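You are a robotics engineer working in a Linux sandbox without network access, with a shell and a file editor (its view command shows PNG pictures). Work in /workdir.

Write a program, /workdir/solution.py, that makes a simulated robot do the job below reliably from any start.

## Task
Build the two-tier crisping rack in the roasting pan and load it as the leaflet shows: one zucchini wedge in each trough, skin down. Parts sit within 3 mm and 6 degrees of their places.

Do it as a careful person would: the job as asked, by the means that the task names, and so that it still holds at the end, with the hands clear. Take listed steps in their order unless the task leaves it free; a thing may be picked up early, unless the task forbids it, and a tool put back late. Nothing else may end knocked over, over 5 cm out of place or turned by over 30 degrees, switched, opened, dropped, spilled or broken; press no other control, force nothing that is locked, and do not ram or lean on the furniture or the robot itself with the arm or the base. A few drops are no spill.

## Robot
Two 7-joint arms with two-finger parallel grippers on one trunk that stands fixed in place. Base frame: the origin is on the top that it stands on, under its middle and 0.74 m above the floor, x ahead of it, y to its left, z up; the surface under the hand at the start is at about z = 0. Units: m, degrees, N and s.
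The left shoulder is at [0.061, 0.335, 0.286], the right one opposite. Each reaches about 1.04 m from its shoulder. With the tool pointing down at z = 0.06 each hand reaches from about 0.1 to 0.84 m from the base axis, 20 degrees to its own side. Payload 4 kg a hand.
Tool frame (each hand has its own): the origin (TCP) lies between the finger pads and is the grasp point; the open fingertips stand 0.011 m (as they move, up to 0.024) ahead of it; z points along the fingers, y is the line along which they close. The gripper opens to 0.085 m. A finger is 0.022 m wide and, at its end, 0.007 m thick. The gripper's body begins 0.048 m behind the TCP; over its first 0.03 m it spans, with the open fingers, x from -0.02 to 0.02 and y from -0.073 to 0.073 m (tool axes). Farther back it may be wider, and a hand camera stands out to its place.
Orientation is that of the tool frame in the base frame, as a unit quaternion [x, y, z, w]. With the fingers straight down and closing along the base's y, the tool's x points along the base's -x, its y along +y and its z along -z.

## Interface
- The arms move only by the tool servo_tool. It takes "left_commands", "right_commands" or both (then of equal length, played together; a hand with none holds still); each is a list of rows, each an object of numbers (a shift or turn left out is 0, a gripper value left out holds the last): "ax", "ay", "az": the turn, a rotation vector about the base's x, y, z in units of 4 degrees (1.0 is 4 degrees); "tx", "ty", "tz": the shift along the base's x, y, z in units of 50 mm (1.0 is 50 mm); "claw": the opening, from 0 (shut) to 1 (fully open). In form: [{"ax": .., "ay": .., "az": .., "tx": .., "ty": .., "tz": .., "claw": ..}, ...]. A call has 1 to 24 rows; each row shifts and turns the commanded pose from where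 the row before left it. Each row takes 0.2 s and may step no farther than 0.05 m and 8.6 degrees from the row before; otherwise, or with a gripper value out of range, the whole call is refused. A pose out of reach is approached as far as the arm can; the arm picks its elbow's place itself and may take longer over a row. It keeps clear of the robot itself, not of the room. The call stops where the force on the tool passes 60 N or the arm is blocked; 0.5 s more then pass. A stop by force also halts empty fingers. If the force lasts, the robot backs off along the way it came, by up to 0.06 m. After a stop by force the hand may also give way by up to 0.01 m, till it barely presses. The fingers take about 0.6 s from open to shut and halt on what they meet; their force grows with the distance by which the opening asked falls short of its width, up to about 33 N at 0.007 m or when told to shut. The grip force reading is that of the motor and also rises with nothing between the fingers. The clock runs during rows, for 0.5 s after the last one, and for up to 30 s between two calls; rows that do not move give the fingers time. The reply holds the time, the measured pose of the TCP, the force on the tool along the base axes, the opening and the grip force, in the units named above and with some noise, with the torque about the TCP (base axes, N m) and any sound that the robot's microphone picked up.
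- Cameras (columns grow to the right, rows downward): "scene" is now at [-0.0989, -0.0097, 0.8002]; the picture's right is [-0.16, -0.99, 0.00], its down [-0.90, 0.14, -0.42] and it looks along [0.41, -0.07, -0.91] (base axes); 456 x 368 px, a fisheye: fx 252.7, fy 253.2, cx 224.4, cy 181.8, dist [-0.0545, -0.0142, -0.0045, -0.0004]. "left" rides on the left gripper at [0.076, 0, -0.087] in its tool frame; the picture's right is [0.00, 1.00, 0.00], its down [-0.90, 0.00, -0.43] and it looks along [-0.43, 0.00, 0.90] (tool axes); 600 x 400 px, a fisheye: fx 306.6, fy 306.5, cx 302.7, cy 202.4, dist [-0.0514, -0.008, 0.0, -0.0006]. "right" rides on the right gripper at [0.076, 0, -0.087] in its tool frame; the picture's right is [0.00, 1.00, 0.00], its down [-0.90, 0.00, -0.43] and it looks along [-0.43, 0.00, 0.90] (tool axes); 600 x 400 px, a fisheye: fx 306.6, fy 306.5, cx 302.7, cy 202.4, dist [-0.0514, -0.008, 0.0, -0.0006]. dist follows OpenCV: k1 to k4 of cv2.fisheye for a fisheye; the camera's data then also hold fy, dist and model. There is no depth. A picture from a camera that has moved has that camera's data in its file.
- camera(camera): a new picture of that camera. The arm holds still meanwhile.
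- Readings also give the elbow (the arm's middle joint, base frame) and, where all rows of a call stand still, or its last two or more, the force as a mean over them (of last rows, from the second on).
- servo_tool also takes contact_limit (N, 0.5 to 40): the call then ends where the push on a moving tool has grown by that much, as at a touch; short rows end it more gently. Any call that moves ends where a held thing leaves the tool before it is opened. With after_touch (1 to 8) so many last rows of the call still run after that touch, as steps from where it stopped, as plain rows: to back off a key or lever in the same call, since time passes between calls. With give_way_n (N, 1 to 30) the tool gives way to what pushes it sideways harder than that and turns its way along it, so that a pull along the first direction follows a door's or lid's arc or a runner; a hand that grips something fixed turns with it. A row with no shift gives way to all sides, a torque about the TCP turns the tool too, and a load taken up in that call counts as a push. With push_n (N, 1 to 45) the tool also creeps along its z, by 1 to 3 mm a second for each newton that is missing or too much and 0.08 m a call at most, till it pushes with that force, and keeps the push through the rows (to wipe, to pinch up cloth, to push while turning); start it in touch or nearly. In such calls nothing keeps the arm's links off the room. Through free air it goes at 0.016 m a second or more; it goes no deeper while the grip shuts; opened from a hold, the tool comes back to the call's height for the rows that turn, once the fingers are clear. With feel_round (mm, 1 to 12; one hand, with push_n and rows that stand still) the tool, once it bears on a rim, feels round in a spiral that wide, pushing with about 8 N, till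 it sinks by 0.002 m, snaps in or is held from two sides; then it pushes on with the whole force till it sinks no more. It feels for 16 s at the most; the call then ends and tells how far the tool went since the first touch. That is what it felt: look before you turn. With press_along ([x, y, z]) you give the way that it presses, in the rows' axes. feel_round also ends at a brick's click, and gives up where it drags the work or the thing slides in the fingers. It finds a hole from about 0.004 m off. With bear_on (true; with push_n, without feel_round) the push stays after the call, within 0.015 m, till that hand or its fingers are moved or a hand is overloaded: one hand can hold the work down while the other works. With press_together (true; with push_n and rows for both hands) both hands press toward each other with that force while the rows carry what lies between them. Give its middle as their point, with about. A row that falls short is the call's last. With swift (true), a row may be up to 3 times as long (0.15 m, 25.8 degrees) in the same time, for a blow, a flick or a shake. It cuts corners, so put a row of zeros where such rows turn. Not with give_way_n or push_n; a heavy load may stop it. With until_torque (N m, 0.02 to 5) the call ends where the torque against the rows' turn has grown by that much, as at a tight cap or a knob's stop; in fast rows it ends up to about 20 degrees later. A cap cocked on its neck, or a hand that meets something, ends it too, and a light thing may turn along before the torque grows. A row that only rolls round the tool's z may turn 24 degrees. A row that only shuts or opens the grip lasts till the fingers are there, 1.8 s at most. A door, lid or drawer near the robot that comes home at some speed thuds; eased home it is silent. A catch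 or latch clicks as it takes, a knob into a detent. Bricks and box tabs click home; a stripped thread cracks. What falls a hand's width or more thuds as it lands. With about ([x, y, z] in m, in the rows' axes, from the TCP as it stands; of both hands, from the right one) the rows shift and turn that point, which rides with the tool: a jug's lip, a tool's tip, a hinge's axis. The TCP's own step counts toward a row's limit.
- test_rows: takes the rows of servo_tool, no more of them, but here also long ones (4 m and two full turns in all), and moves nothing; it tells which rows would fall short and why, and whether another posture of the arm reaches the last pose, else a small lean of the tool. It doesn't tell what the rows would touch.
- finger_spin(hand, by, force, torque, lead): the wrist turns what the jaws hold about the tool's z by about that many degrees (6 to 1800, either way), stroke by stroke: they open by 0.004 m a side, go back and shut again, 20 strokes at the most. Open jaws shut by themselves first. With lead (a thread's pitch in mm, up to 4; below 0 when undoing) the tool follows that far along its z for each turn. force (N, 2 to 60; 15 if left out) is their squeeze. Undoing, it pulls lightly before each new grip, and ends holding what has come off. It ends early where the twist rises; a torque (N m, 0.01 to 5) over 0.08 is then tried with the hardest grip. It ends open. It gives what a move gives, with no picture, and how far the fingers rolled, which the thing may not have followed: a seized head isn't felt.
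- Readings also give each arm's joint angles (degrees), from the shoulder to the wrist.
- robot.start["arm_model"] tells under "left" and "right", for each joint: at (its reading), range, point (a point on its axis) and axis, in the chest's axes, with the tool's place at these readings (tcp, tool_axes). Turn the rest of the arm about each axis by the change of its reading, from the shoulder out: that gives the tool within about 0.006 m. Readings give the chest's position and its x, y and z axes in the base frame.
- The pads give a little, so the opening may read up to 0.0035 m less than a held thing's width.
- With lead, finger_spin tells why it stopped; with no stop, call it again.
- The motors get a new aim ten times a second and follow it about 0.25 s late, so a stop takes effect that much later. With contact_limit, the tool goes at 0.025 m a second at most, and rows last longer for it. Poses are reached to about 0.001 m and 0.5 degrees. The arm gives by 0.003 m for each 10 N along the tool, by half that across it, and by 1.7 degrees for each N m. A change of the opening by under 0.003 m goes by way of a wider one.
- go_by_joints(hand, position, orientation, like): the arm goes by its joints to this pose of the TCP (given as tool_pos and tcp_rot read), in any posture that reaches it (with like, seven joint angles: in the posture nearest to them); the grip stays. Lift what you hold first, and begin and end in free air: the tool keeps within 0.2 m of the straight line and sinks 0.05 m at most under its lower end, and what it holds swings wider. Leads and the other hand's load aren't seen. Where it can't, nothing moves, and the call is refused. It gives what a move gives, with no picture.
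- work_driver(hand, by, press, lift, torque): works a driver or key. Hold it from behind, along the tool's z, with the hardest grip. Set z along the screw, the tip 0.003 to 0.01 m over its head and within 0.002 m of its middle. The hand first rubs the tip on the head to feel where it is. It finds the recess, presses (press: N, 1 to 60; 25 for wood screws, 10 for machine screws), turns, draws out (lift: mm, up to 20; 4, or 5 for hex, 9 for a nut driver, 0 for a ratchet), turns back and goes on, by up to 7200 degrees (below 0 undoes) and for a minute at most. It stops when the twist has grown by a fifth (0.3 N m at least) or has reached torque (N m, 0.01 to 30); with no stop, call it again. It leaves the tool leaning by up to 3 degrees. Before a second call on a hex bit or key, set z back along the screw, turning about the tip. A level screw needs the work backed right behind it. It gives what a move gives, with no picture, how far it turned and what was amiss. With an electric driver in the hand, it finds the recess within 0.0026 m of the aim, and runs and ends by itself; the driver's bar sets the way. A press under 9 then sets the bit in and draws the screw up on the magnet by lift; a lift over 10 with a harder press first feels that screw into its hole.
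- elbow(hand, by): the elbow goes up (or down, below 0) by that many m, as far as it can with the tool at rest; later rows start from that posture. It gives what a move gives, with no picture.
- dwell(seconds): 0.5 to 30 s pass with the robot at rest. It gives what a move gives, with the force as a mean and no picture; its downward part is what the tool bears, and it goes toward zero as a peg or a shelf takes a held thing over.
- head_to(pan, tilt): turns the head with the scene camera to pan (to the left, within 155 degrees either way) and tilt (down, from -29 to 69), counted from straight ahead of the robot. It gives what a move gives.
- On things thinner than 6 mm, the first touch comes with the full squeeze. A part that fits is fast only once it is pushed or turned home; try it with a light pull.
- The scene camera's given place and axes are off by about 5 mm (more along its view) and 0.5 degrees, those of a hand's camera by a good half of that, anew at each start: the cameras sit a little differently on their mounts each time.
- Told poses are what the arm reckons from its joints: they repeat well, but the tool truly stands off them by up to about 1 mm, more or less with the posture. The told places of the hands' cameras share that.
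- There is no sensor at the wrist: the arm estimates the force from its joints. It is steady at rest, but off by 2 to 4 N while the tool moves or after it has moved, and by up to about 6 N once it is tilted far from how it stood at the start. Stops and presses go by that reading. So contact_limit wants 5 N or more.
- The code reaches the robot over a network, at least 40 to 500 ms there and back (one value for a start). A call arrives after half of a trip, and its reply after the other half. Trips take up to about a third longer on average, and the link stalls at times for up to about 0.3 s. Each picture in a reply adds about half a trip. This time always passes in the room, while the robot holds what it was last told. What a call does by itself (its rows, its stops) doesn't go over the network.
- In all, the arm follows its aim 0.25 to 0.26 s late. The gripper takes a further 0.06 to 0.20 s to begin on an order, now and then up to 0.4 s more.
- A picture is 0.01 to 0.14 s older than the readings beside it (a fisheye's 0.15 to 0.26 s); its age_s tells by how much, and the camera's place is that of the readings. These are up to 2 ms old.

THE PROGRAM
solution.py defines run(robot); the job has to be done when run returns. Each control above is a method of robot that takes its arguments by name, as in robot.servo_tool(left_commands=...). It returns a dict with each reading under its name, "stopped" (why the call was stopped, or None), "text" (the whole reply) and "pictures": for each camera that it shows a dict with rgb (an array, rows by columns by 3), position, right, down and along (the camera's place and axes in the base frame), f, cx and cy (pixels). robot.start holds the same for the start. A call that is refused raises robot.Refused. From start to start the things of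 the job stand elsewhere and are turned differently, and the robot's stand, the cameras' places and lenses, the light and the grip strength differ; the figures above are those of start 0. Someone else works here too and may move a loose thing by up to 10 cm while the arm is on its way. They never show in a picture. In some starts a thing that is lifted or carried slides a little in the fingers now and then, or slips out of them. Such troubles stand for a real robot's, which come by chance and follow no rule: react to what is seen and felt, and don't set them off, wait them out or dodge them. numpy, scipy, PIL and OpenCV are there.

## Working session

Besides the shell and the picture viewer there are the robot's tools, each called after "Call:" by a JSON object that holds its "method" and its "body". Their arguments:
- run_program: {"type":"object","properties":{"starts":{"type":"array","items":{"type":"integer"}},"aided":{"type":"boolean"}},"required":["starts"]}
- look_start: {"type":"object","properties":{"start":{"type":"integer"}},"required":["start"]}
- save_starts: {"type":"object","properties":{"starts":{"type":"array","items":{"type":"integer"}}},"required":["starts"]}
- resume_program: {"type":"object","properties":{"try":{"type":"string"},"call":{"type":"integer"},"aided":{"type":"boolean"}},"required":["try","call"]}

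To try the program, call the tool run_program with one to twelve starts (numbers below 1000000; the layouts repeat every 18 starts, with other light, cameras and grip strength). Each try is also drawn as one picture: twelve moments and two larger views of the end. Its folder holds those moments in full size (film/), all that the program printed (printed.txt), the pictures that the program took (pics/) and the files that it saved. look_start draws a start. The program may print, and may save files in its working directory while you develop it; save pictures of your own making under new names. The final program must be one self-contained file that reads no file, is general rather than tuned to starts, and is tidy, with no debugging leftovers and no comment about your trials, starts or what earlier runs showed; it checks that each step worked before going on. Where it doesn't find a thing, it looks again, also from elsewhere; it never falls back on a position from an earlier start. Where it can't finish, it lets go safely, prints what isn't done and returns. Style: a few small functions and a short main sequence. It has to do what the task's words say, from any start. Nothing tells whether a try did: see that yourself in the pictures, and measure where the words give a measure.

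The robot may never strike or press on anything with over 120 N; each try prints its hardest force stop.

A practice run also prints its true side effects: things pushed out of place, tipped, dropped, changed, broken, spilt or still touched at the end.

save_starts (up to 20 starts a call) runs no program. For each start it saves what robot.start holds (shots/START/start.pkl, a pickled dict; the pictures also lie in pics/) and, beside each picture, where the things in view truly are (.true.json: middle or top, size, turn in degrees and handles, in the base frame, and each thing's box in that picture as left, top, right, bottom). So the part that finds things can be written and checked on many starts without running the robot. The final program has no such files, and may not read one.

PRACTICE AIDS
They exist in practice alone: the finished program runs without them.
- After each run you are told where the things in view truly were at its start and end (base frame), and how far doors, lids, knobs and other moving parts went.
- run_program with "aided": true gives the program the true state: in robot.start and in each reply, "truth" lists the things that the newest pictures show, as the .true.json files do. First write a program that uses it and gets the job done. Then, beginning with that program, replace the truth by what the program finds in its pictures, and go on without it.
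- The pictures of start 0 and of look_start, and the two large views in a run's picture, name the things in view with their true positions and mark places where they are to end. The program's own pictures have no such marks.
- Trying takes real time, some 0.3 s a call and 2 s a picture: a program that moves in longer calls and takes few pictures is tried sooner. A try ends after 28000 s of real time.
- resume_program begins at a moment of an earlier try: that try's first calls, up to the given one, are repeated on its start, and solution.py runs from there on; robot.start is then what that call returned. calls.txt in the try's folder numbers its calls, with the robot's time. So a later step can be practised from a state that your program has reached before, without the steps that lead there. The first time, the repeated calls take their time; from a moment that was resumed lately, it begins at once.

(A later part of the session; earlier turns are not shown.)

```bash
cd /workdir && cat src/f_arm.py src/g_plan.py
```

```text
# ---------------------------------------------------------------- the arms

TRAVEL_HEIGHT = 0.23


class Trouble(Exception):
    """A step did not go as planned."""


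def steps(start, end, length=0.03, angle=6):
    """Poses on the straight way from start to end."""
    count = 1 + int(max(np.linalg.norm((end - start)[:3, 3]) / length, angle_between(start, end) / angle))
    return [between(start, end, (k + 1) / count) for k in range(count)]


class Arm:
    def __init__(self, robot, hand):
        self.robot, self.hand = robot, hand
        self.read(robot.start)
        self.taken = None  # the part in the fingers, the pose it had and the tool's pose then
        self.mount, self.gain = inv(self.pose) @ camera_pose(robot.start["pictures"][hand]), None

    def read(self, reply):
        self.pose = pose(Rotation.from_quat(reply[self.hand + "_tcp_rot"]).as_matrix(), reply[self.hand + "_tool_pos"])
        self.opening, self.stopped = min(reply[self.hand + "_grip_width"], FULL_OPENING), reply.get("stopped")

    def balls(self):
        return np.r_[moved(self.pose, hand_balls(FULL_OPENING)), arm_at(self.hand, solve_arm(self.hand, self.pose))[1]]

    def rows(self, path):
        return [dict(zip(("tx", "ty", "tz", "ax", "ay", "az"), np.r_[(b - a)[:3, 3] / 0.05, rotation_between(a, b) / 4].tolist()))
                for a, b in zip([self.pose] + path, path)]

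    def servo(self, rows, **options):
        for k in range(0, len(rows), 24):
            self.read(self.robot.servo_tool(**{self.hand + "_commands": rows[k:k + 24]}, **options))
            if self.stopped:
                break

    def check_at(self, T, tolerance):
        if self.stopped or np.linalg.norm((self.pose - T)[:3, 3]) > tolerance:
            raise Trouble(f"the {self.hand} hand did not get there: {self.stopped or 'it fell short'}")

    def slide(self, T, length=0.03):
        """Moves the tool along a straight line."""
        self.servo(self.rows(steps(self.pose, T, length)))
        self.check_at(T, 0.006)

    def sweep(self, T):
        """Moves the tool in an arc that keeps the arm's posture, without dipping."""
        a, b = solve_arm(self.hand, self.pose), solve_arm(self.hand, T)
        shares = np.linspace(0, 1, 2 + int(max(abs(b - a).max() / 3, apart(self.pose, T) / 0.025)))[1:]
        path = [at_height(arm_at(self.hand, a + (b - a) * k)[0], between(self.pose, T, k)[2, 3]) for k in shares[:-1]] + [T]
        self.servo(self.rows([step for p, q in zip([self.pose] + path, path) for step in steps(p, q, 0.04, 8)]))
        self.check_at(T, 0.01)

    def go(self, T):
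        """Moves by the joints to a pose in free air and takes the elbow-up posture there."""
        q, s = solve_arm(self.hand, T).tolist(), SIDE[self.hand]
        try:
            self.read(self.robot.go_by_joints(hand=self.hand, position=T[:3, 3].tolist(),
                                              orientation=Rotation.from_matrix(T[:3, :3]).as_quat().tolist(),
                                              like=[-s * q[0], q[1], 0, q[2], s * q[3], q[4], s * q[5]]))
        except self.robot.Refused:
            self.sweep(T)
        self.check_at(T, 0.01)

    def rise(self, z=TRAVEL_HEIGHT):
        """Lifts the tool to this height, at first straight up."""
        if self.pose[2, 3] < z - 0.01:
            clear = shift(z=min(0.05, z - self.pose[2, 3])) @ self.pose
            top = overhead(self.hand, self.pose, z)
            self.servo(self.rows(steps(self.pose, clear, 0.012) + steps(clear, top)))
            self.check_at(top, 0.02)

    def lower(self, T, beyond):
        """Moves down to T and a little beyond, gently at the end, unless it touches; returns how far above T it ended."""
        near = between(T, self.pose, 0.007 / max(self.pose[2, 3] - T[2, 3], 0.007))
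        for end, length in ((near, 0.005), (shift(z=-beyond) @ T, 0.0015)):
            self.servo(self.rows(steps(self.pose, end, length)), contact_limit=6)
            if self.stopped:
                break
        return self.pose[2, 3] - T[2, 3]

    def grip(self, opening):
        self.servo([{"claw": opening / FULL_OPENING}, {}])

    def snap(self):
        self.read(self.robot.dwell(seconds=0.5))
        return self.robot.camera(camera=self.hand)["pictures"][self.hand], self.pose, self.opening

    def view(self, picture, tool, opening):
        view = View(picture, tool @ self.mount, self.gain)
        view.hide(moved(tool, np.r_[finger_balls(opening), hand_balls(opening)]))
        view.clear[int(0.91 * len(view.clear)):] = 0
        return view

    def look(self):
        return self.view(*self.snap())

    def tour(self, poses):
        """Views from all these poses; the first tour also calibrates the camera."""
        shots = []
        self.rise()
        self.grip(FULL_OPENING)
        for T in (T for T in poses if joint_margin(solve_arm(self.hand, T)) > 0):
            self.go(T)
            shots.append(self.snap())
        if self.gain is None:
            self.mount, self.gain, _ = calibrate([picture for picture, _, _ in shots], self.mount)
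        return [self.view(*shot) for shot in shots]


# ---------------------------------------------------------------- choosing hand, part and grip

Grip = namedtuple("Grip", "width opening squeeze release hover")
Move = namedtuple("Move", "cost arm part turned grasp seat placed")
Shove = namedtuple("Shove", "cost arm part grip grasp way")

GRIPS = {"tray": Grip(0.012, 0.022, 0, 0.018, 0.05),
         "post": Grip(0.019, 0.028, 0, 0.027, 0.07),
         "wedge": Grip(0.031, 0.036, 0.0262, 0.033, 0.055)}
NO_MOVE = Move(np.inf, *[None] * 6)


def fixed_grip(opening):
    return Grip(opening, opening, opening, opening, 0.055)


def cheapest(options):
    return min(options, key=lambda option: option[0])


def symmetries(model):
    """The turns that leave a part as it is."""
    if model is POST:
        return [pose(rot(X, flip) @ rot(Z, yaw)) for flip in (0, 180) for yaw in range(0, 360, 30)]
    return [pose(rot(Z, yaw)) for yaw in (0, 180)]


def tips_at(point, width, lean, deeper):
    """The tool pose whose fingertips reach this much deeper than the point."""
    return pointing_down(point, 0, lean) @ shift(z=deeper - fingertip(width))


def down_to(depth, lean):
    """How deep leaning fingertips go for their lower corners to reach this depth."""
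    return (depth - 0.01 * abs(np.sin(np.radians(lean)))) / np.cos(np.radians(lean))


def grasps(model):
    """Tool poses in the part's frame, each with a cost for being less than ideal."""
    width = GRIPS[model.name].width
    if model is TRAY:
        return [(tips_at((0, 0, 0.036), width, lean, 0.012), (lean / 25) ** 2) for lean in (0, -10, 10, -20, 20)]
    if model is WEDGE:
        return [(tips_at((x, 0, 0), width, lean, down_to(0, lean)), (x / 0.04) ** 2 + (x / 0.035) ** 4 + (lean / 14) ** 2)
                for x in np.arange(-0.04, 0.041, 0.01) for lean in (0, -7, 7, -14, 14, -21, 21)]
    return ([(tips_at((0, 0, 0.003), width, lean, 0.015), (lean / 45) ** 2) for lean in (0, -15, 15, -30, 30)] +
            [(tips_at((0, 0, 0), width, s * (90 - lean), down_to(0.0075, lean)), 1.5) for s in SIGNS for lean in (45, 32, 0)])


def wedge_touches(x, z, opening):
    """Tool poses that bring the fingertips to this point over a wedge's middle line."""
    return [upright((x, 0, z), yaw) @ tips_at((0, 0, 0), opening, lean, down_to(0, lean))
            for yaw in (0, 180) for lean in ((0, -10, 10, -20, 20, -30, 30) if x == 0 else (0,))]


def squared(thing):
    """A part's pose as it rests: not under the table, and a post upright or with its y axis level."""
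    T = shift(z=max(0, -0.001 - lowest(thing.balls()))) @ thing.pose
    if thing.model is POST and tilt_of(T) < 30:
        return upright(T[:3, 3], 0)
    if thing.model is POST:
        across = unit(np.cross(Z, T[:3, 2]))
        return pose(np.c_[np.cross(across, T[:3, 2]), across, T[:3, 2]], T[:3, 3])
    return T


def effort(cell, arm, tool, opening, obstacles, slack=0.0):
    """A cost for bringing the tool down to this pose, infinite where it can't be done."""
    if tool[2, 2] > -0.45:
        return np.inf
    q = solve_arm(arm.hand, tool)
    margin = min(joint_margin(q), joint_margin(solve_arm(arm.hand, shift(z=0.06) @ tool))) + 700 * slack
    if margin < 0:
        return np.inf
    fingers, hand = moved(tool, finger_balls(opening)), moved(tool, hand_balls(opening))
    links = arm_at(arm.hand, q)[1]
    body = np.r_[hand, links]
    finger_gap = clearance(fingers, obstacles, 0.1) + slack
    body_gap = slack + min(clearance(body, obstacles, 0.1), clearance(hand, np.r_[arm_base(arm.hand), links[:7]]),
                           lowest(hand) - 0.02, (body[:, 1] - body[:, 3]).min() - cell.right_edge - 0.01)
    if finger_gap < -0.001 or body_gap < 0.001 or lowest(fingers) < -0.005:
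        return np.inf
    return (3 * np.exp(-finger_gap / 0.002) + 3 * np.exp(-body_gap / 0.008) + 2 * np.exp(-margin / 5) +
            0.3 * (q[5] / 160) ** 2 + 0.3 * (tilt_of(tool) / 45) ** 2)


def best_pick(cell, arm, part, grasp, obstacles, like):
    """The cost and the part's turned pose for the easiest way to take it with this grasp."""
    options = [(np.inf, None)]
    for T in (squared(part) @ S for S in symmetries(part.model)):
        tool = T @ grasp
        change = 0 if like is None else angle_between(like, tool)
        if change < 35:
            failures = sum(apart(tool, failed) < 0.012 and angle_between(tool, failed) < 25 for failed in cell.failed_picks)
            cost = effort(cell, arm, tool, GRIPS[part.model.name].opening, obstacles, 0 if like is None else 0.001)
            options.append((cost + 2 * failures + change / 30, T))
    return cheapest(options)


def best_place(cell, arm, seats, grasp, obstacles, slack=0.0):
    """The cost, the seat and the part's turn for the easiest way to set it down with this grasp."""
    model = seats[0].model
    return cheapest((effort(cell, arm, seat.tool(S @ grasp), GRIPS[model.name].release, obstacles, slack) + 0.01 * k, seat, S)
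                    for k, seat in enumerate(seats) for S in symmetries(model))


def plan(cell, arms, parts, seats, like=None):
    """The easiest move of one of these parts to one of these seats; with like, the tool is turned about like that."""
    best = NO_MOVE
    for arm in arms:
        round_seats = cell.obstacles(arm, parts if len(parts) == 1 else [])
        round_parts = [cell.obstacles(arm, [part]) for part in parts]
        for grasp, penalty in sorted(grasps(seats[0].model), key=lambda option: option[1]):
            if penalty < best.cost:
                place_cost, seat, placed = best_place(cell, arm, seats, grasp, round_seats)
                for part, obstacles in zip(parts, round_parts):
                    if penalty + place_cost < best.cost:
                        pick_cost, turned = best_pick(cell, arm, part, grasp, obstacles, like)
                        if penalty + place_cost + pick_cost < best.cost:
                            best = Move(penalty + place_cost + pick_cost, arm, part, turned, grasp, seat, placed)
    return best


def plan_detour(cell, part, seats):
    """A move to a bare spot of the mat; with seats, to one from which the part can then be brought there."""
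    for spot in cell.bare_spots(part):
        move = plan(cell, cell.arms, [part], [spot])
        if move.arm and (not seats or plan(cell, cell.arms, [Thing(part.model, spot.pose)], seats).cost < 6):
            return move
    return NO_MOVE


def plan_shove(cell, part, grip, tools, way):
    """The easiest way to slide a part where it lies; the tool poses and the way are in the part's frame."""
    start = squared(part)
    return cheapest(Shove(sum(effort(cell, arm, T @ tool, grip.opening, obstacles) for T in (start, start @ way)) / 4,
                          arm, part, grip, tool, way)
                    for arm in cell.arms for obstacles in [cell.obstacles(arm, [part])] for tool in tools)


def plan_freeing(cell, part, seats):
    """The best small sideways shove of a hemmed-in wedge, with the cost of then taking it included."""
    start, local, options = squared(part), part.local, [NO_MOVE]
    others = np.vstack([cell.cloth] + [thing.balls() for thing in cell.things if thing is not part])
    least = min(clearance(moved(start, WEDGE.balls), others), 0.002) - 0.0005
    for y, yaw in product((-0.03, -0.019, -0.012, -0.006, 0.006, 0.012, 0.019, 0.03), (0, -12, 12)):
        way = upright((0, y, 0), yaw)
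        if all(clearance(moved(T, WEDGE.balls), others) > least for T in steps(start, start @ way, 0.005)):
            shove = plan_shove(cell, part, fixed_grip(0.016), wedge_touches(0, 0.014, 0.016), way)
            part.local = start @ way
            then = plan(cell, cell.arms, [part], seats[:1])
            part.local = local
            options.append(shove._replace(cost=1 + shove.cost + 20 * abs(y) + abs(yaw) / 25 + then.cost))
    return cheapest(options)


def plan_next(cell, seats):
    """What to do next toward filling these seats; a part that has strayed into the pan goes first."""
    model = seats[0].model
    strays = [part for part in cell.loose() if cell.over_pan(part)]
    parts = [max(strays, key=lambda part: part.pose[2, 3])] if strays else [p for p in cell.loose() if p.model is model]
    if not parts:
        raise Trouble(f"no loose {model.name} was found")
    if len(strays) > 1 or parts[0].model is not model:
        return plan_detour(cell, parts[0], None)
    options = [plan(cell, cell.arms, parts, seats)]
    if model is WEDGE and options[0].cost > 4.5:
        options += [plan_freeing(cell, part, seats) for part in parts]
    if cheapest(options).cost == np.inf:
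        options += [plan_detour(cell, part, seats) for part in parts]
    return cheapest(options)


def plan_correction(cell, seat):
    """A shove that brings a seated tray or wedge nearer to its place, where one can."""
    way = inv(seat.error())
    x, y, z = way[:3, 3]
    if seat.model is TRAY and abs(z) < 0.003:
        tools = [S @ grasps(TRAY)[0][0] for S in symmetries(TRAY)]
        return plan_shove(cell, seat.part, GRIPS["tray"], tools, upright((x, y, 0), yaw_of(way)))
    if seat.model is WEDGE and abs(x) > 0.0015:
        behind = wedge_touches(-np.sign(x) * (WEDGE_LENGTH / 2 + 0.015), 0.016, 0)
        return plan_shove(cell, seat.part, fixed_grip(0), behind, shift(x + np.sign(x) * 0.004))
    if seat.model is WEDGE:
        return plan_shove(cell, seat.part, fixed_grip(0.023), [way @ tool for tool in wedge_touches(0, 0.009, 0.023)], np.eye(4))
    return NO_MOVE
```

```bash
cd /workdir && cat src/h_cell.py src/i_job.py
```

```text
# ---------------------------------------------------------------- what is known of the mat

class Seat:
    """The place of one part, given in the frame of the part in another seat; the part comes in rolled by roll."""

    def __init__(self, model, name, base=None, offset=np.eye(4), roll=0):
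        self.model, self.name, self.base, self.offset, self.roll = model, name, base, offset, roll
        self.part, self.corrections = None, 0

    @property
    def pose(self):
        return self.base.part.pose @ self.offset if self.base else self.offset

    def tool(self, grasp):
        """The tool's pose for setting down a part held with this grasp; fingertips stay just above a trough's flanks."""
        T = self.pose @ pose(rot(X, self.roll)) @ grasp
        if self.model is WEDGE and self.base:
            return shift(z=max(0, self.pose[2, 3] + TROUGH_DEPTH - lowest(moved(T, finger_balls(0.031))))) @ T
        return T

    def above(self, T, height):
        """A pose moved back along the way in."""
        return shift(*rot(self.pose[:3, 0], self.roll) @ Z * height) @ T

    def error(self, part=None):
        """A part's pose in the frame of its place, which is turned the same way round."""
        return min((S @ inv(self.pose) @ (part or self.part).pose for S in symmetries(self.model)), key=lambda T: -T.trace())

    def misfit(self, part=None):
        """How far a part is off, as a share of the 3 mm and 6 degrees allowed."""
        off = self.error(part)
        return max(np.linalg.norm(off[:3, 3]) / 0.003, (tilt_of(off) if self.model is POST else angle_between(np.eye(4), off)) / 6)

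    def take(self, part, T):
        part.put(T, self.base and self.base.part)
        self.part = part


def rack_stages(pan):
    """The seats in the order of the leaflet; wedges beside a tray's handle come in leaning away from it."""
    lower = Seat(TRAY, "lower tray", pan, shift(z=PAN_FLOOR))
    upper = Seat(TRAY, "upper tray", lower, shift(z=TRAY_HEIGHT + POST_BODY))
    posts = [Seat(POST, "post", lower, shift(x, y, TRAY_HEIGHT + POST_BODY / 2)) for x, y in SOCKETS]
    below, above = ([Seat(WEDGE, f"wedge on the {tray.name}", tray, shift(0, y, TROUGH_FLOOR), -5 * np.sign(y) * (abs(y) < 0.05))
                     for y in TROUGHS] for tray in (lower, upper))
    return [[lower], below, posts, [upper], above]


LEAST_SHARE = {"tray": 0.33, "post": 0.45, "wedge": 0.4, "roasting pan": 0.3, "platter": 0.3}


class Cell:
    def __init__(self, robot):
        self.arms = [Arm(robot, hand) for hand in SIDE]
        robot.head_to(pan=0, tilt=68)
        self.right_edge, self.left_edge = find_mat(robot.camera(camera="scene")["pictures"]["scene"])
        root = Seat(PAN, "roasting pan")
        self.pan = root.part = Thing(PAN, np.eye(4))
        self.stages = rack_stages(root)
        self.seats = sum(self.stages, [])
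        self.things, self.cloth, self.bare = [], np.zeros((0, 4)), np.zeros((0, 3))
        self.failed_picks, self.doubts, self.tours = [], [], 0

    def parking(self, arm):
        return pointing_down((0.27, np.clip(0.6 * SIDE[arm.hand], self.right_edge + 0.17, self.left_edge), 0.33), 0)

    def park(self, but=None):
        for arm in sorted(self.arms, key=lambda arm: -SIDE[arm.hand] * arm.pose[1, 3]):
            if arm is not but and not np.allclose(arm.pose, self.parking(arm), atol=0.02):
                arm.rise()
                arm.go(self.parking(arm))

    def obstacles(self, arm, but):
        other, = [other for other in self.arms if other is not arm]
        parked = self.parking(other)
        return np.vstack([MAST, self.cloth, arm_base(other.hand), moved(parked, hand_balls(FULL_OPENING)),
                          arm_at(other.hand, solve_arm(other.hand, parked))[1]] +
                         [thing.balls() for thing in self.things if thing not in but])

    def loose(self):
        return [thing for thing in self.things if thing.model.name in GRIPS and not thing.base]

    def over_pan(self, part):
        return (abs(apply(inv(self.pan.pose), part.balls()[:, :3])[:, :2]) < (0.068, 0.137)).all(1).any()

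    def next_seats(self):
        """The empty seats of the first stage that isn't complete."""
        return next(filter(None, ([seat for seat in stage if not seat.part] for stage in self.stages)), [])

    def top_seats(self):
        """The topmost tray's seat and the filled seats on it."""
        trays = [seat for seat in self.seats if seat.model is TRAY and seat.part][-1:]
        return trays + [seat for seat in self.seats if seat.part and seat.base in trays]

    def vacate(self, seat):
        for above in self.seats:
            if above.base is seat and above.part:
                self.vacate(above)
        seat.part.put(seat.part.pose, None)
        seat.part = None

    def bare_spots(self, part):
        """Some seats on the bare mat with room for this part, nearest first."""
        roomy = self.bare[self.bare[:, 2] > 0.025, :2]
        others = np.vstack([thing.balls() for thing in self.things if thing is not part])
        ways = resting([0], 30) if part.model is not POST else [shift(z=0.037)] + resting([POST_RADIUS], 30, 180, pose(rot(Y, 90)))
        spots = (shift(*xy) @ way for xy in sorted(roomy[::13], key=lambda xy: np.hypot(*(xy - part.pose[:2, 3]))) for way in ways)
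        return islice((Seat(part.model, "spare spot", None, T) for T in spots for balls in [moved(T, part.model.balls)]
                       if cdist(balls[:, :2], roomy).min(1).max() < 0.008 and clearance(balls, others) > 0.025), 60)

    def update(self, thing, views, freedom=None):
        """Fits a thing to these views, with its load and what is held masked; tells whether the last view shows it."""
        covers = [other for other in self.things if other is not thing and other.base and
                  (other.base in self.arms or thing in (other.base, other.base.base))]
        model = SHADED_WEDGE if thing.model is WEDGE and thing.base in self.arms else thing.model
        T, thing.share = refine([view.without(covers) for view in views], model, thing.pose, freedom or model.freedom)
        if thing.share > LEAST_SHARE[model.name]:
            thing.put(T, thing.base)
        return thing.share > LEAST_SHARE[model.name]

    def tour(self):
        """Views of the whole mat from both hand cameras, from other places than the last time."""
        views, ys = [], np.linspace(self.right_edge + 0.2, self.left_edge - 0.2, 8 + self.tours % 3)
        self.tours += 1
        for arm in self.arms:
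            self.park(but=arm)
            s = SIDE[arm.hand]
            own = sorted(ys[s * ys > -0.05], key=lambda y: -s * y)
            spots = [(0.26, y, 0.25) for y in own] + [(0.43, y - s * 0.07, 0.25) for y in own[::-1]]
            views += arm.tour([pointing_down(spot, -90 * s) for spot in spots])
        return views

    def merit(self, part):
        """How well a found part agrees with the pictures, less for an unlikely pose or where a closer look saw none."""
        doubts = sum(apart(part.pose, T) < 0.015 for T in self.doubts)
        return part.share - 0.1 * doubts - 0.15 * (part.model is WEDGE and tilt_of(part.pose) > 35)

    def identify(self, views):
        """Finds the pan and all loose parts anew; seated parts stay with the pan."""
        area = [(0.03, self.right_edge + 0.02), (0.6, self.left_edge - 0.02)]
        pan, platter, leaflet = (find(views, model, area, resting([0], 3, span), 1)[0]
                                 for model, span in ((PAN, 180), (PLATTER, 180), (LEAFLET, 90)))
        if pan.share < LEAST_SHARE[PAN.name]:
            raise Trouble("the roasting pan was not found")
        self.pan.put(min((pan.pose @ S for S in symmetries(PAN)), key=partial(angle_between, self.pan.pose)), None)
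        self.things = [self.pan, platter, leaflet] + [seat.part for seat in self.seats if seat.part]
        self.cloth, self.bare = find_cloth(views, area), patches(views, area, "blue", 10)
        for model in (TRAY, WEDGE, POST):
            for part in sorted(find_parts(views, model, area), key=self.merit, reverse=True):
                x, y, _ = apply(inv(leaflet.pose), part.pose[:3, 3])
                missing = sum(thing.model is model for thing in self.things) < sum(seat.model is model for seat in self.seats)
                printed = x > -0.005 and abs(y) < 0.23
                if missing and not printed and self.merit(part) > LEAST_SHARE[model.name] and not part.overlaps(self.things):
                    self.things.append(part)

    def survey(self):
        """Looks over the whole mat; a part that lies close to an empty seat counts as seated."""
        self.identify(self.tour())
        for seat, part in product(self.seats, self.loose()):
            if seat.base.part and not seat.part and part.model is seat.model and seat.misfit(part) < 3.5:
                seat.take(part, part.pose)


# ---------------------------------------------------------------- moving one part

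IN_HAND = {"tray": (0.003, 0.0005, 0.003, 1, 3, 0.4), "post": (0.003, 0.0005, 0.003, 1, 3, 0.01),
           "wedge": (0.003, 0.0005, 0.003, 2.5, 3, 0.4)}
SEATED = {"tray": (0.002, 0.002, 0.0007, 0.3, 0.3, 1), "post": (0.001, 0.001, 0.001, 2, 2, 0.01),
          "wedge": (0.003, 0.001, 0.0007, 5, 1, 2)}
CARRY_HEIGHT = 0.135
PLACE_HOVER = 0.04


def find_again(cell, part, views):
    if not cell.update(part, views):
        cell.doubts.append(part.pose)
        raise Trouble(f"the {part.model.name} is not where it was")


def approach(cell, arm, part, grip, aim):
    """Comes to hover over a part and measures it on the way; aim() tells where the tool is to go."""
    cell.park(but=arm)
    arm.rise()
    arm.go(overhead(arm.hand, shift(z=grip.hover) @ aim() @ shift(z=-0.08), TRAVEL_HEIGHT))
    arm.grip(FULL_OPENING)
    views = [arm.look()]
    for thing in cell.things:
        reach = {PLATTER.name: 0.2, WEDGE.name: 0.11, POST.name: 0.11}.get(thing.model.name, 0)
        if thing is not part and not thing.base and apart(thing.pose, part.pose) < reach:
            cell.update(thing, views)
    find_again(cell, part, views)
    arm.grip(grip.opening)
    arm.slide(shift(z=grip.hover) @ aim())
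    find_again(cell, part, views + [arm.look()])
    tool = aim()
    arm.slide(shift(z=grip.hover - 0.005) @ tool)
    return tool


def check_held(cell, arm, part, views=()):
    name = part.model.name
    if abs(arm.opening - GRIPS[name].width) > 0.003 or (views and not cell.update(part, views, IN_HAND[name])):
        raise Trouble(f"the {name} slipped in the fingers")


def pick_up(cell, move):
    """Takes the part, choosing the grip anew with each closer look; returns the move as it then stands."""
    arm, part, grip = move.arm, move.part, GRIPS[move.part.model.name]

    def aim():
        nonlocal move
        move = plan(cell, [arm], [part], [move.seat], move.turned @ move.grasp)
        if not move.arm:
            raise Trouble(f"there is no room to take the {part.model.name}")
        return move.turned @ move.grasp

    tool = approach(cell, arm, part, grip, aim)
    cell.failed_picks.append(tool)
    if arm.lower(tool, 0.002) > 0.003:
        raise Trouble(f"the fingers landed on something beside the {part.model.name}")
    arm.grip(grip.squeeze)
    check_held(cell, arm, part)
    part.put(move.turned, arm)
    arm.taken = part, move.turned, arm.pose
    arm.rise(CARRY_HEIGHT + arm.pose[2, 3] - lowest(part.balls()))
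    check_held(cell, arm, part)
    cell.failed_picks.pop()
    return move


def carry(arm, part, tool):
    """Brings a held part to high above the tool pose and a little behind it, where the camera sees past it."""
    height = CARRY_HEIGHT + tool[2, 3] - lowest(moved(tool @ part.local, part.model.balls))
    arm.rise(height)
    arm.sweep(overhead(arm.hand, tool @ shift(x=-0.04), height))


def set_down(cell, move):
    """Carries the part to its seat, measuring both on the way, and lets go once it is down."""
    arm, part, seat = move.arm, move.part, move.seat
    guide = seat.base and (cell.pan if seat.model is TRAY else seat.base.part)

    def tool():
        return seat.tool(move.placed @ inv(part.local))

    def measure(views):
        check_held(cell, arm, part, views[-1:])
        if guide and not cell.update(guide, views):
            raise Trouble(f"the {guide.model.name} is not where it was")
        if effort(cell, arm, tool(), GRIPS[part.model.name].release, cell.obstacles(arm, [part]), 0.003) == np.inf:
            raise Trouble(f"the {part.model.name} has slid too far in the fingers")

    carry(arm, part, tool())
    views = [arm.look()]
    measure(views)
    for _ in range(3):
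        arm.slide(seat.above(tool(), PLACE_HOVER))
        measure(views + [arm.look()])
        arm.slide(seat.above(tool(), PLACE_HOVER - 0.005))
        if arm.lower(tool(), 0 if part.model is WEDGE else 0.003) < 0.003:
            break
        arm.slide(seat.above(arm.pose, 0.02), 0.01)
    else:
        raise Trouble(f"the {part.model.name} would not go into its place")
    arm.grip(GRIPS[part.model.name].release)
    seat.take(part, seat.pose)
    arm.taken = None
    arm.slide(seat.above(arm.pose, 0.07), 0.012)


def check_seated(cell, seat, views):
    if not cell.update(seat.part, views, SEATED[seat.model.name]):
        cell.vacate(seat)
        raise Trouble(f"the {seat.name} is not in its place")


def transfer(cell, move):
    move = pick_up(cell, move)
    set_down(cell, move)
    if move.seat.base:
        move.arm.grip(FULL_OPENING)
        views = [move.arm.look()]
        if move.seat.model is not TRAY:
            cell.update(move.seat.base.part, views)
        check_seated(cell, move.seat, views)


def push(cell, shove):
    """Slides a part where it lies, by its handle, astride its ridge or from behind."""
    arm, part, grip = shove.arm, shove.part, shove.grip
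    tool = approach(cell, arm, part, grip, lambda: squared(part) @ shove.grasp)
    start = squared(part)
    if arm.lower(tool, 0.001) > 0.005:
        raise Trouble(f"the fingers landed on something beside the {part.model.name}")
    if arm.stopped:
        arm.slide(shift(z=0.0015) @ arm.pose)
    arm.grip(grip.squeeze)
    end = shift(z=arm.pose[2, 3] - tool[2, 3]) @ start @ shove.way @ shove.grasp
    arm.servo(arm.rows(steps(arm.pose, end, 0.002, 2)), contact_limit=10)
    arm.grip(grip.release)
    part.put(start @ shove.way, part.base)
    arm.slide(shift(z=0.07) @ arm.pose, 0.012)
    arm.grip(FULL_OPENING)
    find_again(cell, part, [arm.look()])


def put_back(cell, arm, part, origin, tool):
    """Returns a held part to where it was taken from, the same way up if the hand has room for that."""
    if effort(cell, arm, origin @ inv(part.local), GRIPS[part.model.name].release, cell.obstacles(arm, [part]), 0.003) < np.inf:
        tool = origin @ inv(part.local)
    carry(arm, part, tool)
    arm.slide(shift(z=0.06) @ tool)
    arm.lower(tool, 0.003)


def let_go(cell):
    """Empties both hands and lifts them clear."""
    for arm in cell.arms:
        if arm.taken and arm.opening > GRIPS[arm.taken[0].model.name].squeeze + 0.0015:
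            put_back(cell, arm, *arm.taken)
        arm.grip(min(arm.opening + 0.006, FULL_OPENING))
        arm.taken, cell.things = None, [thing for thing in cell.things if thing.base is not arm]
        arm.rise()


# ---------------------------------------------------------------- the job

MOST_SETBACKS, MOST_MOVES, MOST_CORRECTIONS = 12, 36, 3
GOOD_FIT = 0.6


def inspect(cell):
    """Measures the pan, the topmost tray and its load from above."""
    seats = cell.top_seats()
    ways = [[seats[0].pose @ pointing_down((0, y, 0.16), yaw) for y in (-0.05, 0.05)] for yaw in (0, 180)]
    _, arm, tools = cheapest((sum(effort(cell, arm, T, FULL_OPENING, cell.obstacles(arm, [])) for T in tools) +
                              apart(arm.pose, tools[0]), arm, tools) for arm in cell.arms for tools in ways)
    cell.park(but=arm)
    arm.rise()
    arm.grip(FULL_OPENING)
    arm.go(overhead(arm.hand, tools[0], TRAVEL_HEIGHT))
    views = []
    for T in tools:
        arm.slide(T)
        views.append(arm.look())
    find_again(cell, cell.pan, views)
    for seat in seats:
        check_seated(cell, seat, sorted(views, key=lambda view: -apart(view.camera, seat.pose)))


def straighten(cell):
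    """Corrects the seated parts that are in view till all sit well; one that can't be shoved is to be set anew."""
    while cell.top_seats():
        inspect(cell)
        poor = [seat for seat in cell.top_seats() if seat.misfit() > GOOD_FIT and seat.corrections < MOST_CORRECTIONS]
        if not poor:
            return
        seat = poor[0]
        seat.corrections += 1
        shove = plan_correction(cell, seat)
        if shove.cost < np.inf:
            push(cell, shove)
        elif not any(above.part for above in cell.seats if above.base is seat) and seat.model is not WEDGE:
            return cell.vacate(seat)


def build(cell):
    cell.survey()
    straighten(cell)
    for _ in range(MOST_MOVES):
        seats = cell.next_seats()
        if not seats:
            return
        step = plan_next(cell, seats)
        if step.cost == np.inf:
            raise Trouble(f"no {seats[0].model.name} can be taken")
        (push if isinstance(step, Shove) else transfer)(cell, step)
        if all(seat.part for seat in seats):
            straighten(cell)
    raise Trouble("the rack is taking too many moves")


def attempt(step, cell):
    try:
        step(cell)
    except Trouble as trouble:
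        print(f"Setback: {trouble}.")
        return False
    return True


def report(cell):
    undone = [f"a {seat.name} is {'out of place' if seat.part else 'missing'}" for seat in cell.seats
              if not seat.part or seat.misfit() > 1]
    print("Not done: " + "; ".join(undone) + "." if undone else "The rack is built and loaded.")


def run(robot):
    cell = Cell(robot)
    for _ in range(MOST_SETBACKS):
        if attempt(build, cell):
            break
        attempt(let_go, cell)
    attempt(Cell.park, cell)
    report(cell)
```

```bash
cd /workdir && cat dbg_tail.py dev.py viz.py rs.py; ls; ls runs | tail -20; ls runs/013_start0 | head -20
```

```text
# ======== development only
import pickle as _pk, time as _tm, traceback as _tb
_R = None
_N = open('notes.txt', 'w')
def note(*a):
    print('%3d %5.0f' % (_R._n, _R.t), *a, file=_N, flush=True)
class Logged:
    def __init__(s, r):
        s._r = r; s.start = r.start; s.Refused = r.Refused; s._f = open('log.pkl', 'wb'); s._n = 0; s.t = 0; s.truth = []; s._dump('start', {}, r.start)
    def _dump(s, n, kw, o):
        if isinstance(o, dict):
            s.t = o.get('t', s.t)
            if n == 'camera': s.truth = o.get('truth', [])
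            o = dict(o); o['pictures'] = {c: {**p, 'rgb': cv2.imencode('.png', p['rgb'])[1]} for c, p in o.get('pictures', {}).items()}
        _pk.dump((n, kw, o), s._f); s._f.flush()
    def __getattr__(s, n):
        def f(**kw):
            s._n += 1
            try: o = getattr(s._r, n)(**kw)
            except s.Refused as e:
                s._dump(n, kw, str(e)); note('REFUSED', n, str(e)[:90]); raise
            s._dump(n, kw, o); s.latest = o
            if o.get('stopped') and 'contact_limit' not in kw: note('STOP', n, o['stopped'])
            for h in SIDE:
                if h + '_elbow' in o and n in ('servo_tool', 'go_by_joints') and (h + '_commands' in kw or kw.get('hand') == h):
                    T = pose(Rotation.from_quat(o[h + '_tcp_rot']).as_matrix(), o[h + '_tool_pos'])
                    d = np.linalg.norm(arm_at(h, solve_arm(h, T))[1][7, :3] - o[h + '_elbow'])
                    if d > 0.08 and abs(d - s.__dict__.get('_d', 0)) > 0.04: note('elbow off %.2f' % d, h, n, o[h + '_elbow']); s._d = d
            return o
        return f
_TN = {'tray': ('trough tray', 0.024), 'post': ('rack post', 0), 'wedge': ('zucchini wedge', 0.0145), 'roasting pan': ('roasting pan', 0.012)}
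def _vs(thing):
    if thing.model.name not in _TN: return ''
    name, c = _TN[thing.model.name]; p = apply(thing.pose, Z * c)
    ts = [t for t in _R.truth if t['name'] == name]
    if not ts: return ''
    t = min(ts, key=lambda t: np.linalg.norm(p - t['centre']))
    return 'err %s tilt %.0f/%s' % (((p - t['centre']) * 1000).round(1).tolist(), tilt_of(thing.pose), t['tilt'])
def _wrap(owner, name, after):
    g = globals() if owner is None else None
    f = g[name] if g else getattr(owner, name)
    def w(*a, **k):
        r = f(*a, **k); after(r, *a, **k); return r
    if g: g[name] = w
    else: setattr(owner, name, w)
_U = open('fits.pkl', 'wb')
def _update(cell, thing, views, freedom=None, _f=Cell.update):
    before = thing.pose; r = _f(cell, thing, views, freedom)
    d = inv(before) @ thing.pose
    note('  fit', thing.model.name, 'held' if thing.base in cell.arms else '', len(views), '%.2f' % thing.share, 'OK' if r else 'NO', (d[:3, 3] * 1000).round(1).tolist(), rotation_between(np.eye(4), d).round(1).tolist(), _vs(thing))
    _pk.dump(dict(n=_R._n, name=thing.model.name, before=before, after=thing.pose, share=thing.share, ok=r, held=thing.base in cell.arms, freedom=freedom, views=[(v.n, v.camera, v.gain, v.tool, v.opening) for v in views],
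                  things=[(t.model.name, t.pose, bool(t.base)) for t in cell.things]), _U); _U.flush()
    return r
Cell.update = _update
def _snap(arm, _f=Arm.snap):
    p, T, w = _f(arm); p['n'] = _R._n; return p, T, w
Arm.snap = _snap
def _view(r, arm, picture, tool, opening): r.n, r.gain, r.tool, r.opening = picture['n'], arm.gain, tool, opening
_wrap(Arm, 'view', _view)
_wrap(Arm, 'lower', lambda r, arm, T, b: note('  lower gap %.1f' % (r * 1000), 'touch' if arm.stopped else '', 'xy', ((arm.pose - T)[:2, 3] * 1000).round(1).tolist(), _R.latest[arm.hand + '_contact_force']))
_wrap(Arm, 'grip', lambda r, arm, w: w < 0.034 and note('  grip %.3f -> %.4f' % (w, arm.opening), _R.latest[arm.hand + '_grasp_force']))
def _ident(r, cell, views, *a):
    note('found', ' '.join('%s%s%.2f' % (t.model.name[:2], 'L' if tilt_of(t.pose) > 35 else '', t.share) for t in cell.things))
    _pk.dump(dict(n=_R._n, name='survey', views=[(v.n, v.camera, v.gain, v.tool, v.opening) for v in views], edges=(cell.right_edge, cell.left_edge), things=[(t.model.name, t.pose, bool(t.base)) for t in cell.things]), _U); _U.flush()
_wrap(Cell, 'identify', _ident)
def _pick(cell, move, _f=pick_up):
    T = move.turned @ move.grasp
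    note('PICK', move.part.model.name, move.arm.hand, 'cost %.1f' % move.cost, move.part.pose[:3, 3].round(3).tolist(), 'yaw %.0f lean %.0f off %.0f' % (yaw_of(T), tilt_of(move.grasp), apply(move.grasp, Z * 0.023)[0] * 1000), '->', move.seat.name, move.seat.offset[:2, 3].tolist()); return _f(cell, move)
pick_up = _pick
def _push(cell, s, _f=push):
    note('SHOVE', s.part.model.name, s.arm.hand, 'seated' if s.part.base else 'loose', 'open %.3f' % s.grip.opening, s.part.pose[:3, 3].round(3).tolist(), (s.way[:3, 3] * 1000).round(1).tolist(), round(yaw_of(s.way))); return _f(cell, s)
push = _push
def _seated(cell, seat, views, _f=check_seated):
    _f(cell, seat, views)
    note('SEATED' if len(views) == 1 else ' insp', seat.name, 'misfit %.2f' % seat.misfit(), (seat.error()[:3, 3] * 1000).round(1).tolist(), rotation_between(np.eye(4), seat.error()).round(1).tolist())
check_seated = _seated
def _back(*a, _f=put_back): note('PUTBACK'); return _f(*a)
put_back = _back
def _init(s, m): note('TROUBLE', m); Exception.__init__(s, m)
Trouble.__init__ = _init
def run(robot, _f=run):
    global _R
    _R = Logged(robot)
    _f(_R)
    note('END')
import glob,sys,time,os
_src=''.join(open(f).read() for f in sorted(glob.glob('/workdir/src/[a-z]_*.py')))
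open('/tmp/SRC.py','w').write(_src)
exec(compile(_src,'/tmp/SRC.py','exec'))
from viz import *
np.set_printoptions(precision=4,suppress=True,linewidth=170)
def toolof(o,h): return pose(Rotation.from_quat(o[h+'_tcp_rot']).as_matrix(),o[h+'_tool_pos'])
def shots(run):
    out=[]; 
    for i,(n,kw,o) in enumerate(log(run)):
        if not isinstance(o,dict): continue
        if 'left_tool_pos' in o: last=o
        if n=='camera':
            c=kw['camera']; out.append(dict(i=i,cam=c,pic=o['pictures'][c],tool=None if c=='scene' else toolof(last,c),w=last.get(c+'_grip_width',0.085),truth=o.get('truth',[]),t=last['t']))
    return out
def issurvey(s): return s['tool'] is not None and abs(s['tool'][2,3]-0.25)<0.003 and abs(s['tool'][0,3]-0.3)<0.003
def load(run,only=issurvey,verbose=False):
    S=shots(run); V=[]
    for h in SIDE:
        Sh=[s for s in S if s['cam']==h and issurvey(s)][:8]
        mount,gain,share=calibrate([s['pic'] for s in Sh],inv(Sh[0]['tool'])@camera_pose(Sh[0]['pic']))
        if verbose: print(run,h,len(Sh),(mount[:3,3]*1000).round(1),gain.round(2),round(share,2))
        for s in S:
            if s['cam']==h and only(s):
                v=View(s['pic'],s['tool']@mount,gain); w=min(s['w'],0.0853)
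                v.hide(moved(s['tool'],np.r_[finger_balls(w),hand_balls(w)])); v.shot=s; v.tool=s['tool']; v.hand=h; V.append(v)
    V.sort(key=lambda v:v.shot['i'])
    return V,S
RUNS=sorted([os.path.basename(p) for p in glob.glob('/workdir/runs/00[78]_*')],key=lambda r:int(r.split('start')[1])%18)
def draw(v,items,k=2,mask=True,crop=None):
    im=np.clip(v.colour,0,255).astype(np.uint8)
    if mask: im[...,0]=np.where(v.clear>0,im[...,0],np.minimum(255,im[...,0].astype(int)+50))
    im=cv2.resize(im,None,fx=k,fy=k,interpolation=cv2.INTER_CUBIC)
    for m,T in items:
        e=m.edges(apply(inv(T),v.camera[:3,3])); uv=v.project(apply(T,e[:,:3]))
        for p in uv: cv2.circle(im,tuple(np.round(((p+0.5)*k-0.5)*16).astype(int).tolist()),14,(255,0,255),-1,cv2.LINE_AA,4)
    if crop is not None:
        c=((v.project(np.array(crop[0],float))+0.5)*k).astype(int); r=int(crop[1]*k)
        im=cv2.getRectSubPix(im,(2*r,2*r),(float(c[0]),float(c[1])))
    return im
def truths(S,name):
    d={}
    for s in S:
        if s['tool'] is not None and not issurvey(s): continue
        for t in s['truth']:
            if t['name']==name: d[tuple(t['centre'])]=t
    return list(d.values())
def mosaic(V,area,z,cell=0.001):
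    P=plane(area,z,cell); best=np.full(P.shape[:2],-1.0); out=np.zeros(P.shape[:2]+(3,),np.float32)
    for v in V:
        uv=v.project(P); w=unit(v.camera[:3,3]-P)[...,2]*(sample(v.clear,uv)>0.99); m=w>best
        out[m]=sample(v.colour,uv)[m]; best[m]=w[m]
    return np.clip(out,0,255).astype(np.uint8)[::-1,::-1].copy()
def fits(run):
    f=open(glob.glob(f'/workdir/runs/{run}*/fits.pkl')[0],'rb'); L=[]
    while True:
        try: L.append(pickle.load(f))
        except EOFError: return L
_LOG={}
def getlog(run):
    if run not in _LOG: _LOG.clear(); _LOG[run]=log(run)
    return _LOG[run]
def mkview(run,rec):
    n,cam,gain,tool,w=rec; o=getlog(run)[n][2]; hand,p=list(o['pictures'].items())[0]
    a=Arm.__new__(Arm); a.mount,a.gain=inv(tool)@cam,gain; v=a.view(p,tool,w); v.truth=o.get('truth',[]); v.tool=tool; v.hand=hand; v.n=n; v.w=w; return v
MODELS={m.name:m for m in (PAN,TRAY,POST,WEDGE,PLATTER,LEAFLET)}
import pickle, cv2, numpy as np, json, glob
def st(i): return pickle.load(open(f'/workdir/shots/{i}/start.pkl','rb'))
def tru(i,c='scene'): return json.load(open(f'/workdir/shots/{i}/pics/000_{c}.true.json'))['things']
def save(n,rgb,s=1):
    if s!=1: rgb=cv2.resize(rgb,None,fx=s,fy=s,interpolation=cv2.INTER_CUBIC)
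    cv2.imwrite(f'/workdir/v/{n}.png',rgb[...,::-1])
def grid(ims,n):
    ims=list(ims)
    while len(ims)%n: ims.append(np.zeros_like(ims[0]))
    return np.vstack([np.hstack(ims[i:i+n]) for i in range(0,len(ims),n)])
def pk(run,name):
    o=pickle.load(open(glob.glob(f'/workdir/runs/{run}*/c_{name}.pkl')[0],'rb')); return list(o['pictures'].values())[0]
def fl(p): return p['rgb'][::-1,::-1].copy()
def log(run):
    f=open(glob.glob(f'/workdir/runs/{run}*/log.pkl')[0],'rb'); L=[]
    while True:
        try: n,kw,o=pickle.load(f)
        except EOFError: return L
        if isinstance(o,dict):
            for p in o['pictures'].values(): p['rgb']=cv2.imdecode(p['rgb'],1)
        L.append((n,kw,o))
import sys,glob,pickle,re,numpy as np
def records(d):
    f=open(d+'/log.pkl','rb')
    while True:
        try: yield pickle.load(f)
        except EOFError: return
def judge(things):
    """things: list of (name, centre, yaw, tilt); errors against the places in the pan"""
    pan=[t for t in things if t[0]=='roasting pan'][-1]; a=np.radians(pan[2]+90); R=np.array([[np.cos(a),np.sin(a)],[-np.sin(a),np.cos(a)]])
    P={'trough tray':[(0,0,28),(0,0,90)],'rack post':[(x,y,43) for x in(-48,48) for y in(-120,120)],'zucchini wedge':[(0,y,z) for z in(26,88) for y in(-87,-36,36,87)]}
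    out=[];worst=[0,0]
    for n,ps in P.items():
        for p in ps:
            c=[(np.r_[R@(np.array(t[1][:2])-pan[1][:2]),t[1][2]]*1000-p,t) for t in things if t[0]==n]
            c=[x for x in c if np.linalg.norm(x[0])<14]
            if not c: out.append('%s%s:-'%(n.split()[1][0],list(p))); continue
            e,t=c[-1]; ang=0 if 'post' in n else (t[2]-pan[2]+45)%90-45
            d=np.linalg.norm(e); g=np.hypot(ang,t[3]); worst=[max(worst[0],d),max(worst[1],g)]
            if d>2.1 or g>3.5: out.append('%s%s:%s y%d t%d'%(n.split()[1][0],list(p),e.round().astype(int).tolist(),ang,t[3]))
    return 'worst %.1f mm %.0f deg '%tuple(worst)+' '.join(out).replace(', ',',')
if __name__=='__main__':
  for d in sorted(glob.glob('/workdir/runs/%s*'%sys.argv[1]),key=lambda d:int(d.split('start')[1].split('_')[0])):
    N=open(d+'/notes.txt').read().splitlines(); st=int(d.split('start')[1].split('_')[0])
    seen=[]
    for n,kw,o in records(d):
        if n=='camera' and isinstance(o,dict): seen+=[(t['name'],t['centre'],t['yaw'],t['tilt']) for t in o.get('truth',[]) if 'yaw' in t]
    print('==',d.split('/')[-1],'L%d'%(st%18),N[-1][:60],'|',open(d+'/printed.txt').read().strip().splitlines()[-1:][0][:60],'|',judge(seen) if seen else '')
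    for l in N:
        if re.search('TROUBLE|SHOVE|PUTBACK|REFUSED|TURN',l) or ('found' in l and len(l.split())!=20): print('    ',l[:135].replace('the commanded pose is now the measured one',''))
P.npy
ba0.py
cL0.npy
cR0.npy
cal.pkl
cells.pkl
col.py
dbg_head.py
dbg_tail.py
dev.py
kin.py
lib0.py
lib1.py
mk.sh
mot0.py
pics
rs.py
runs
shots
solution.py
src
src_v1
start0
t1.py
t10.py
t11.py
t12.py
t13.py
t14.py
t15.py
t16.py
t17.py
t18.py
t19.py
t2.py
t20.py
t21.py
t22.py
t23.py
t24.py
t3.py
t4.py
t5.py
t6.py
t7.py
t8.py
t9.py
v
vis0.py
viz.py
x1.py
x2.py
008_start40
008_start44
008_start46
008_start47
008_start52
008_start53
009_start0
009_start1
009_start4
010_start0
011_start0
012_start0
013_start0
013_start1
013_start2
013_start3
013_start4
013_start5
013_start6
013_start7
calls.txt
film
film.png
fits.pkl
log.pkl
notes.txt
pics
printed.txt
solution.py
```

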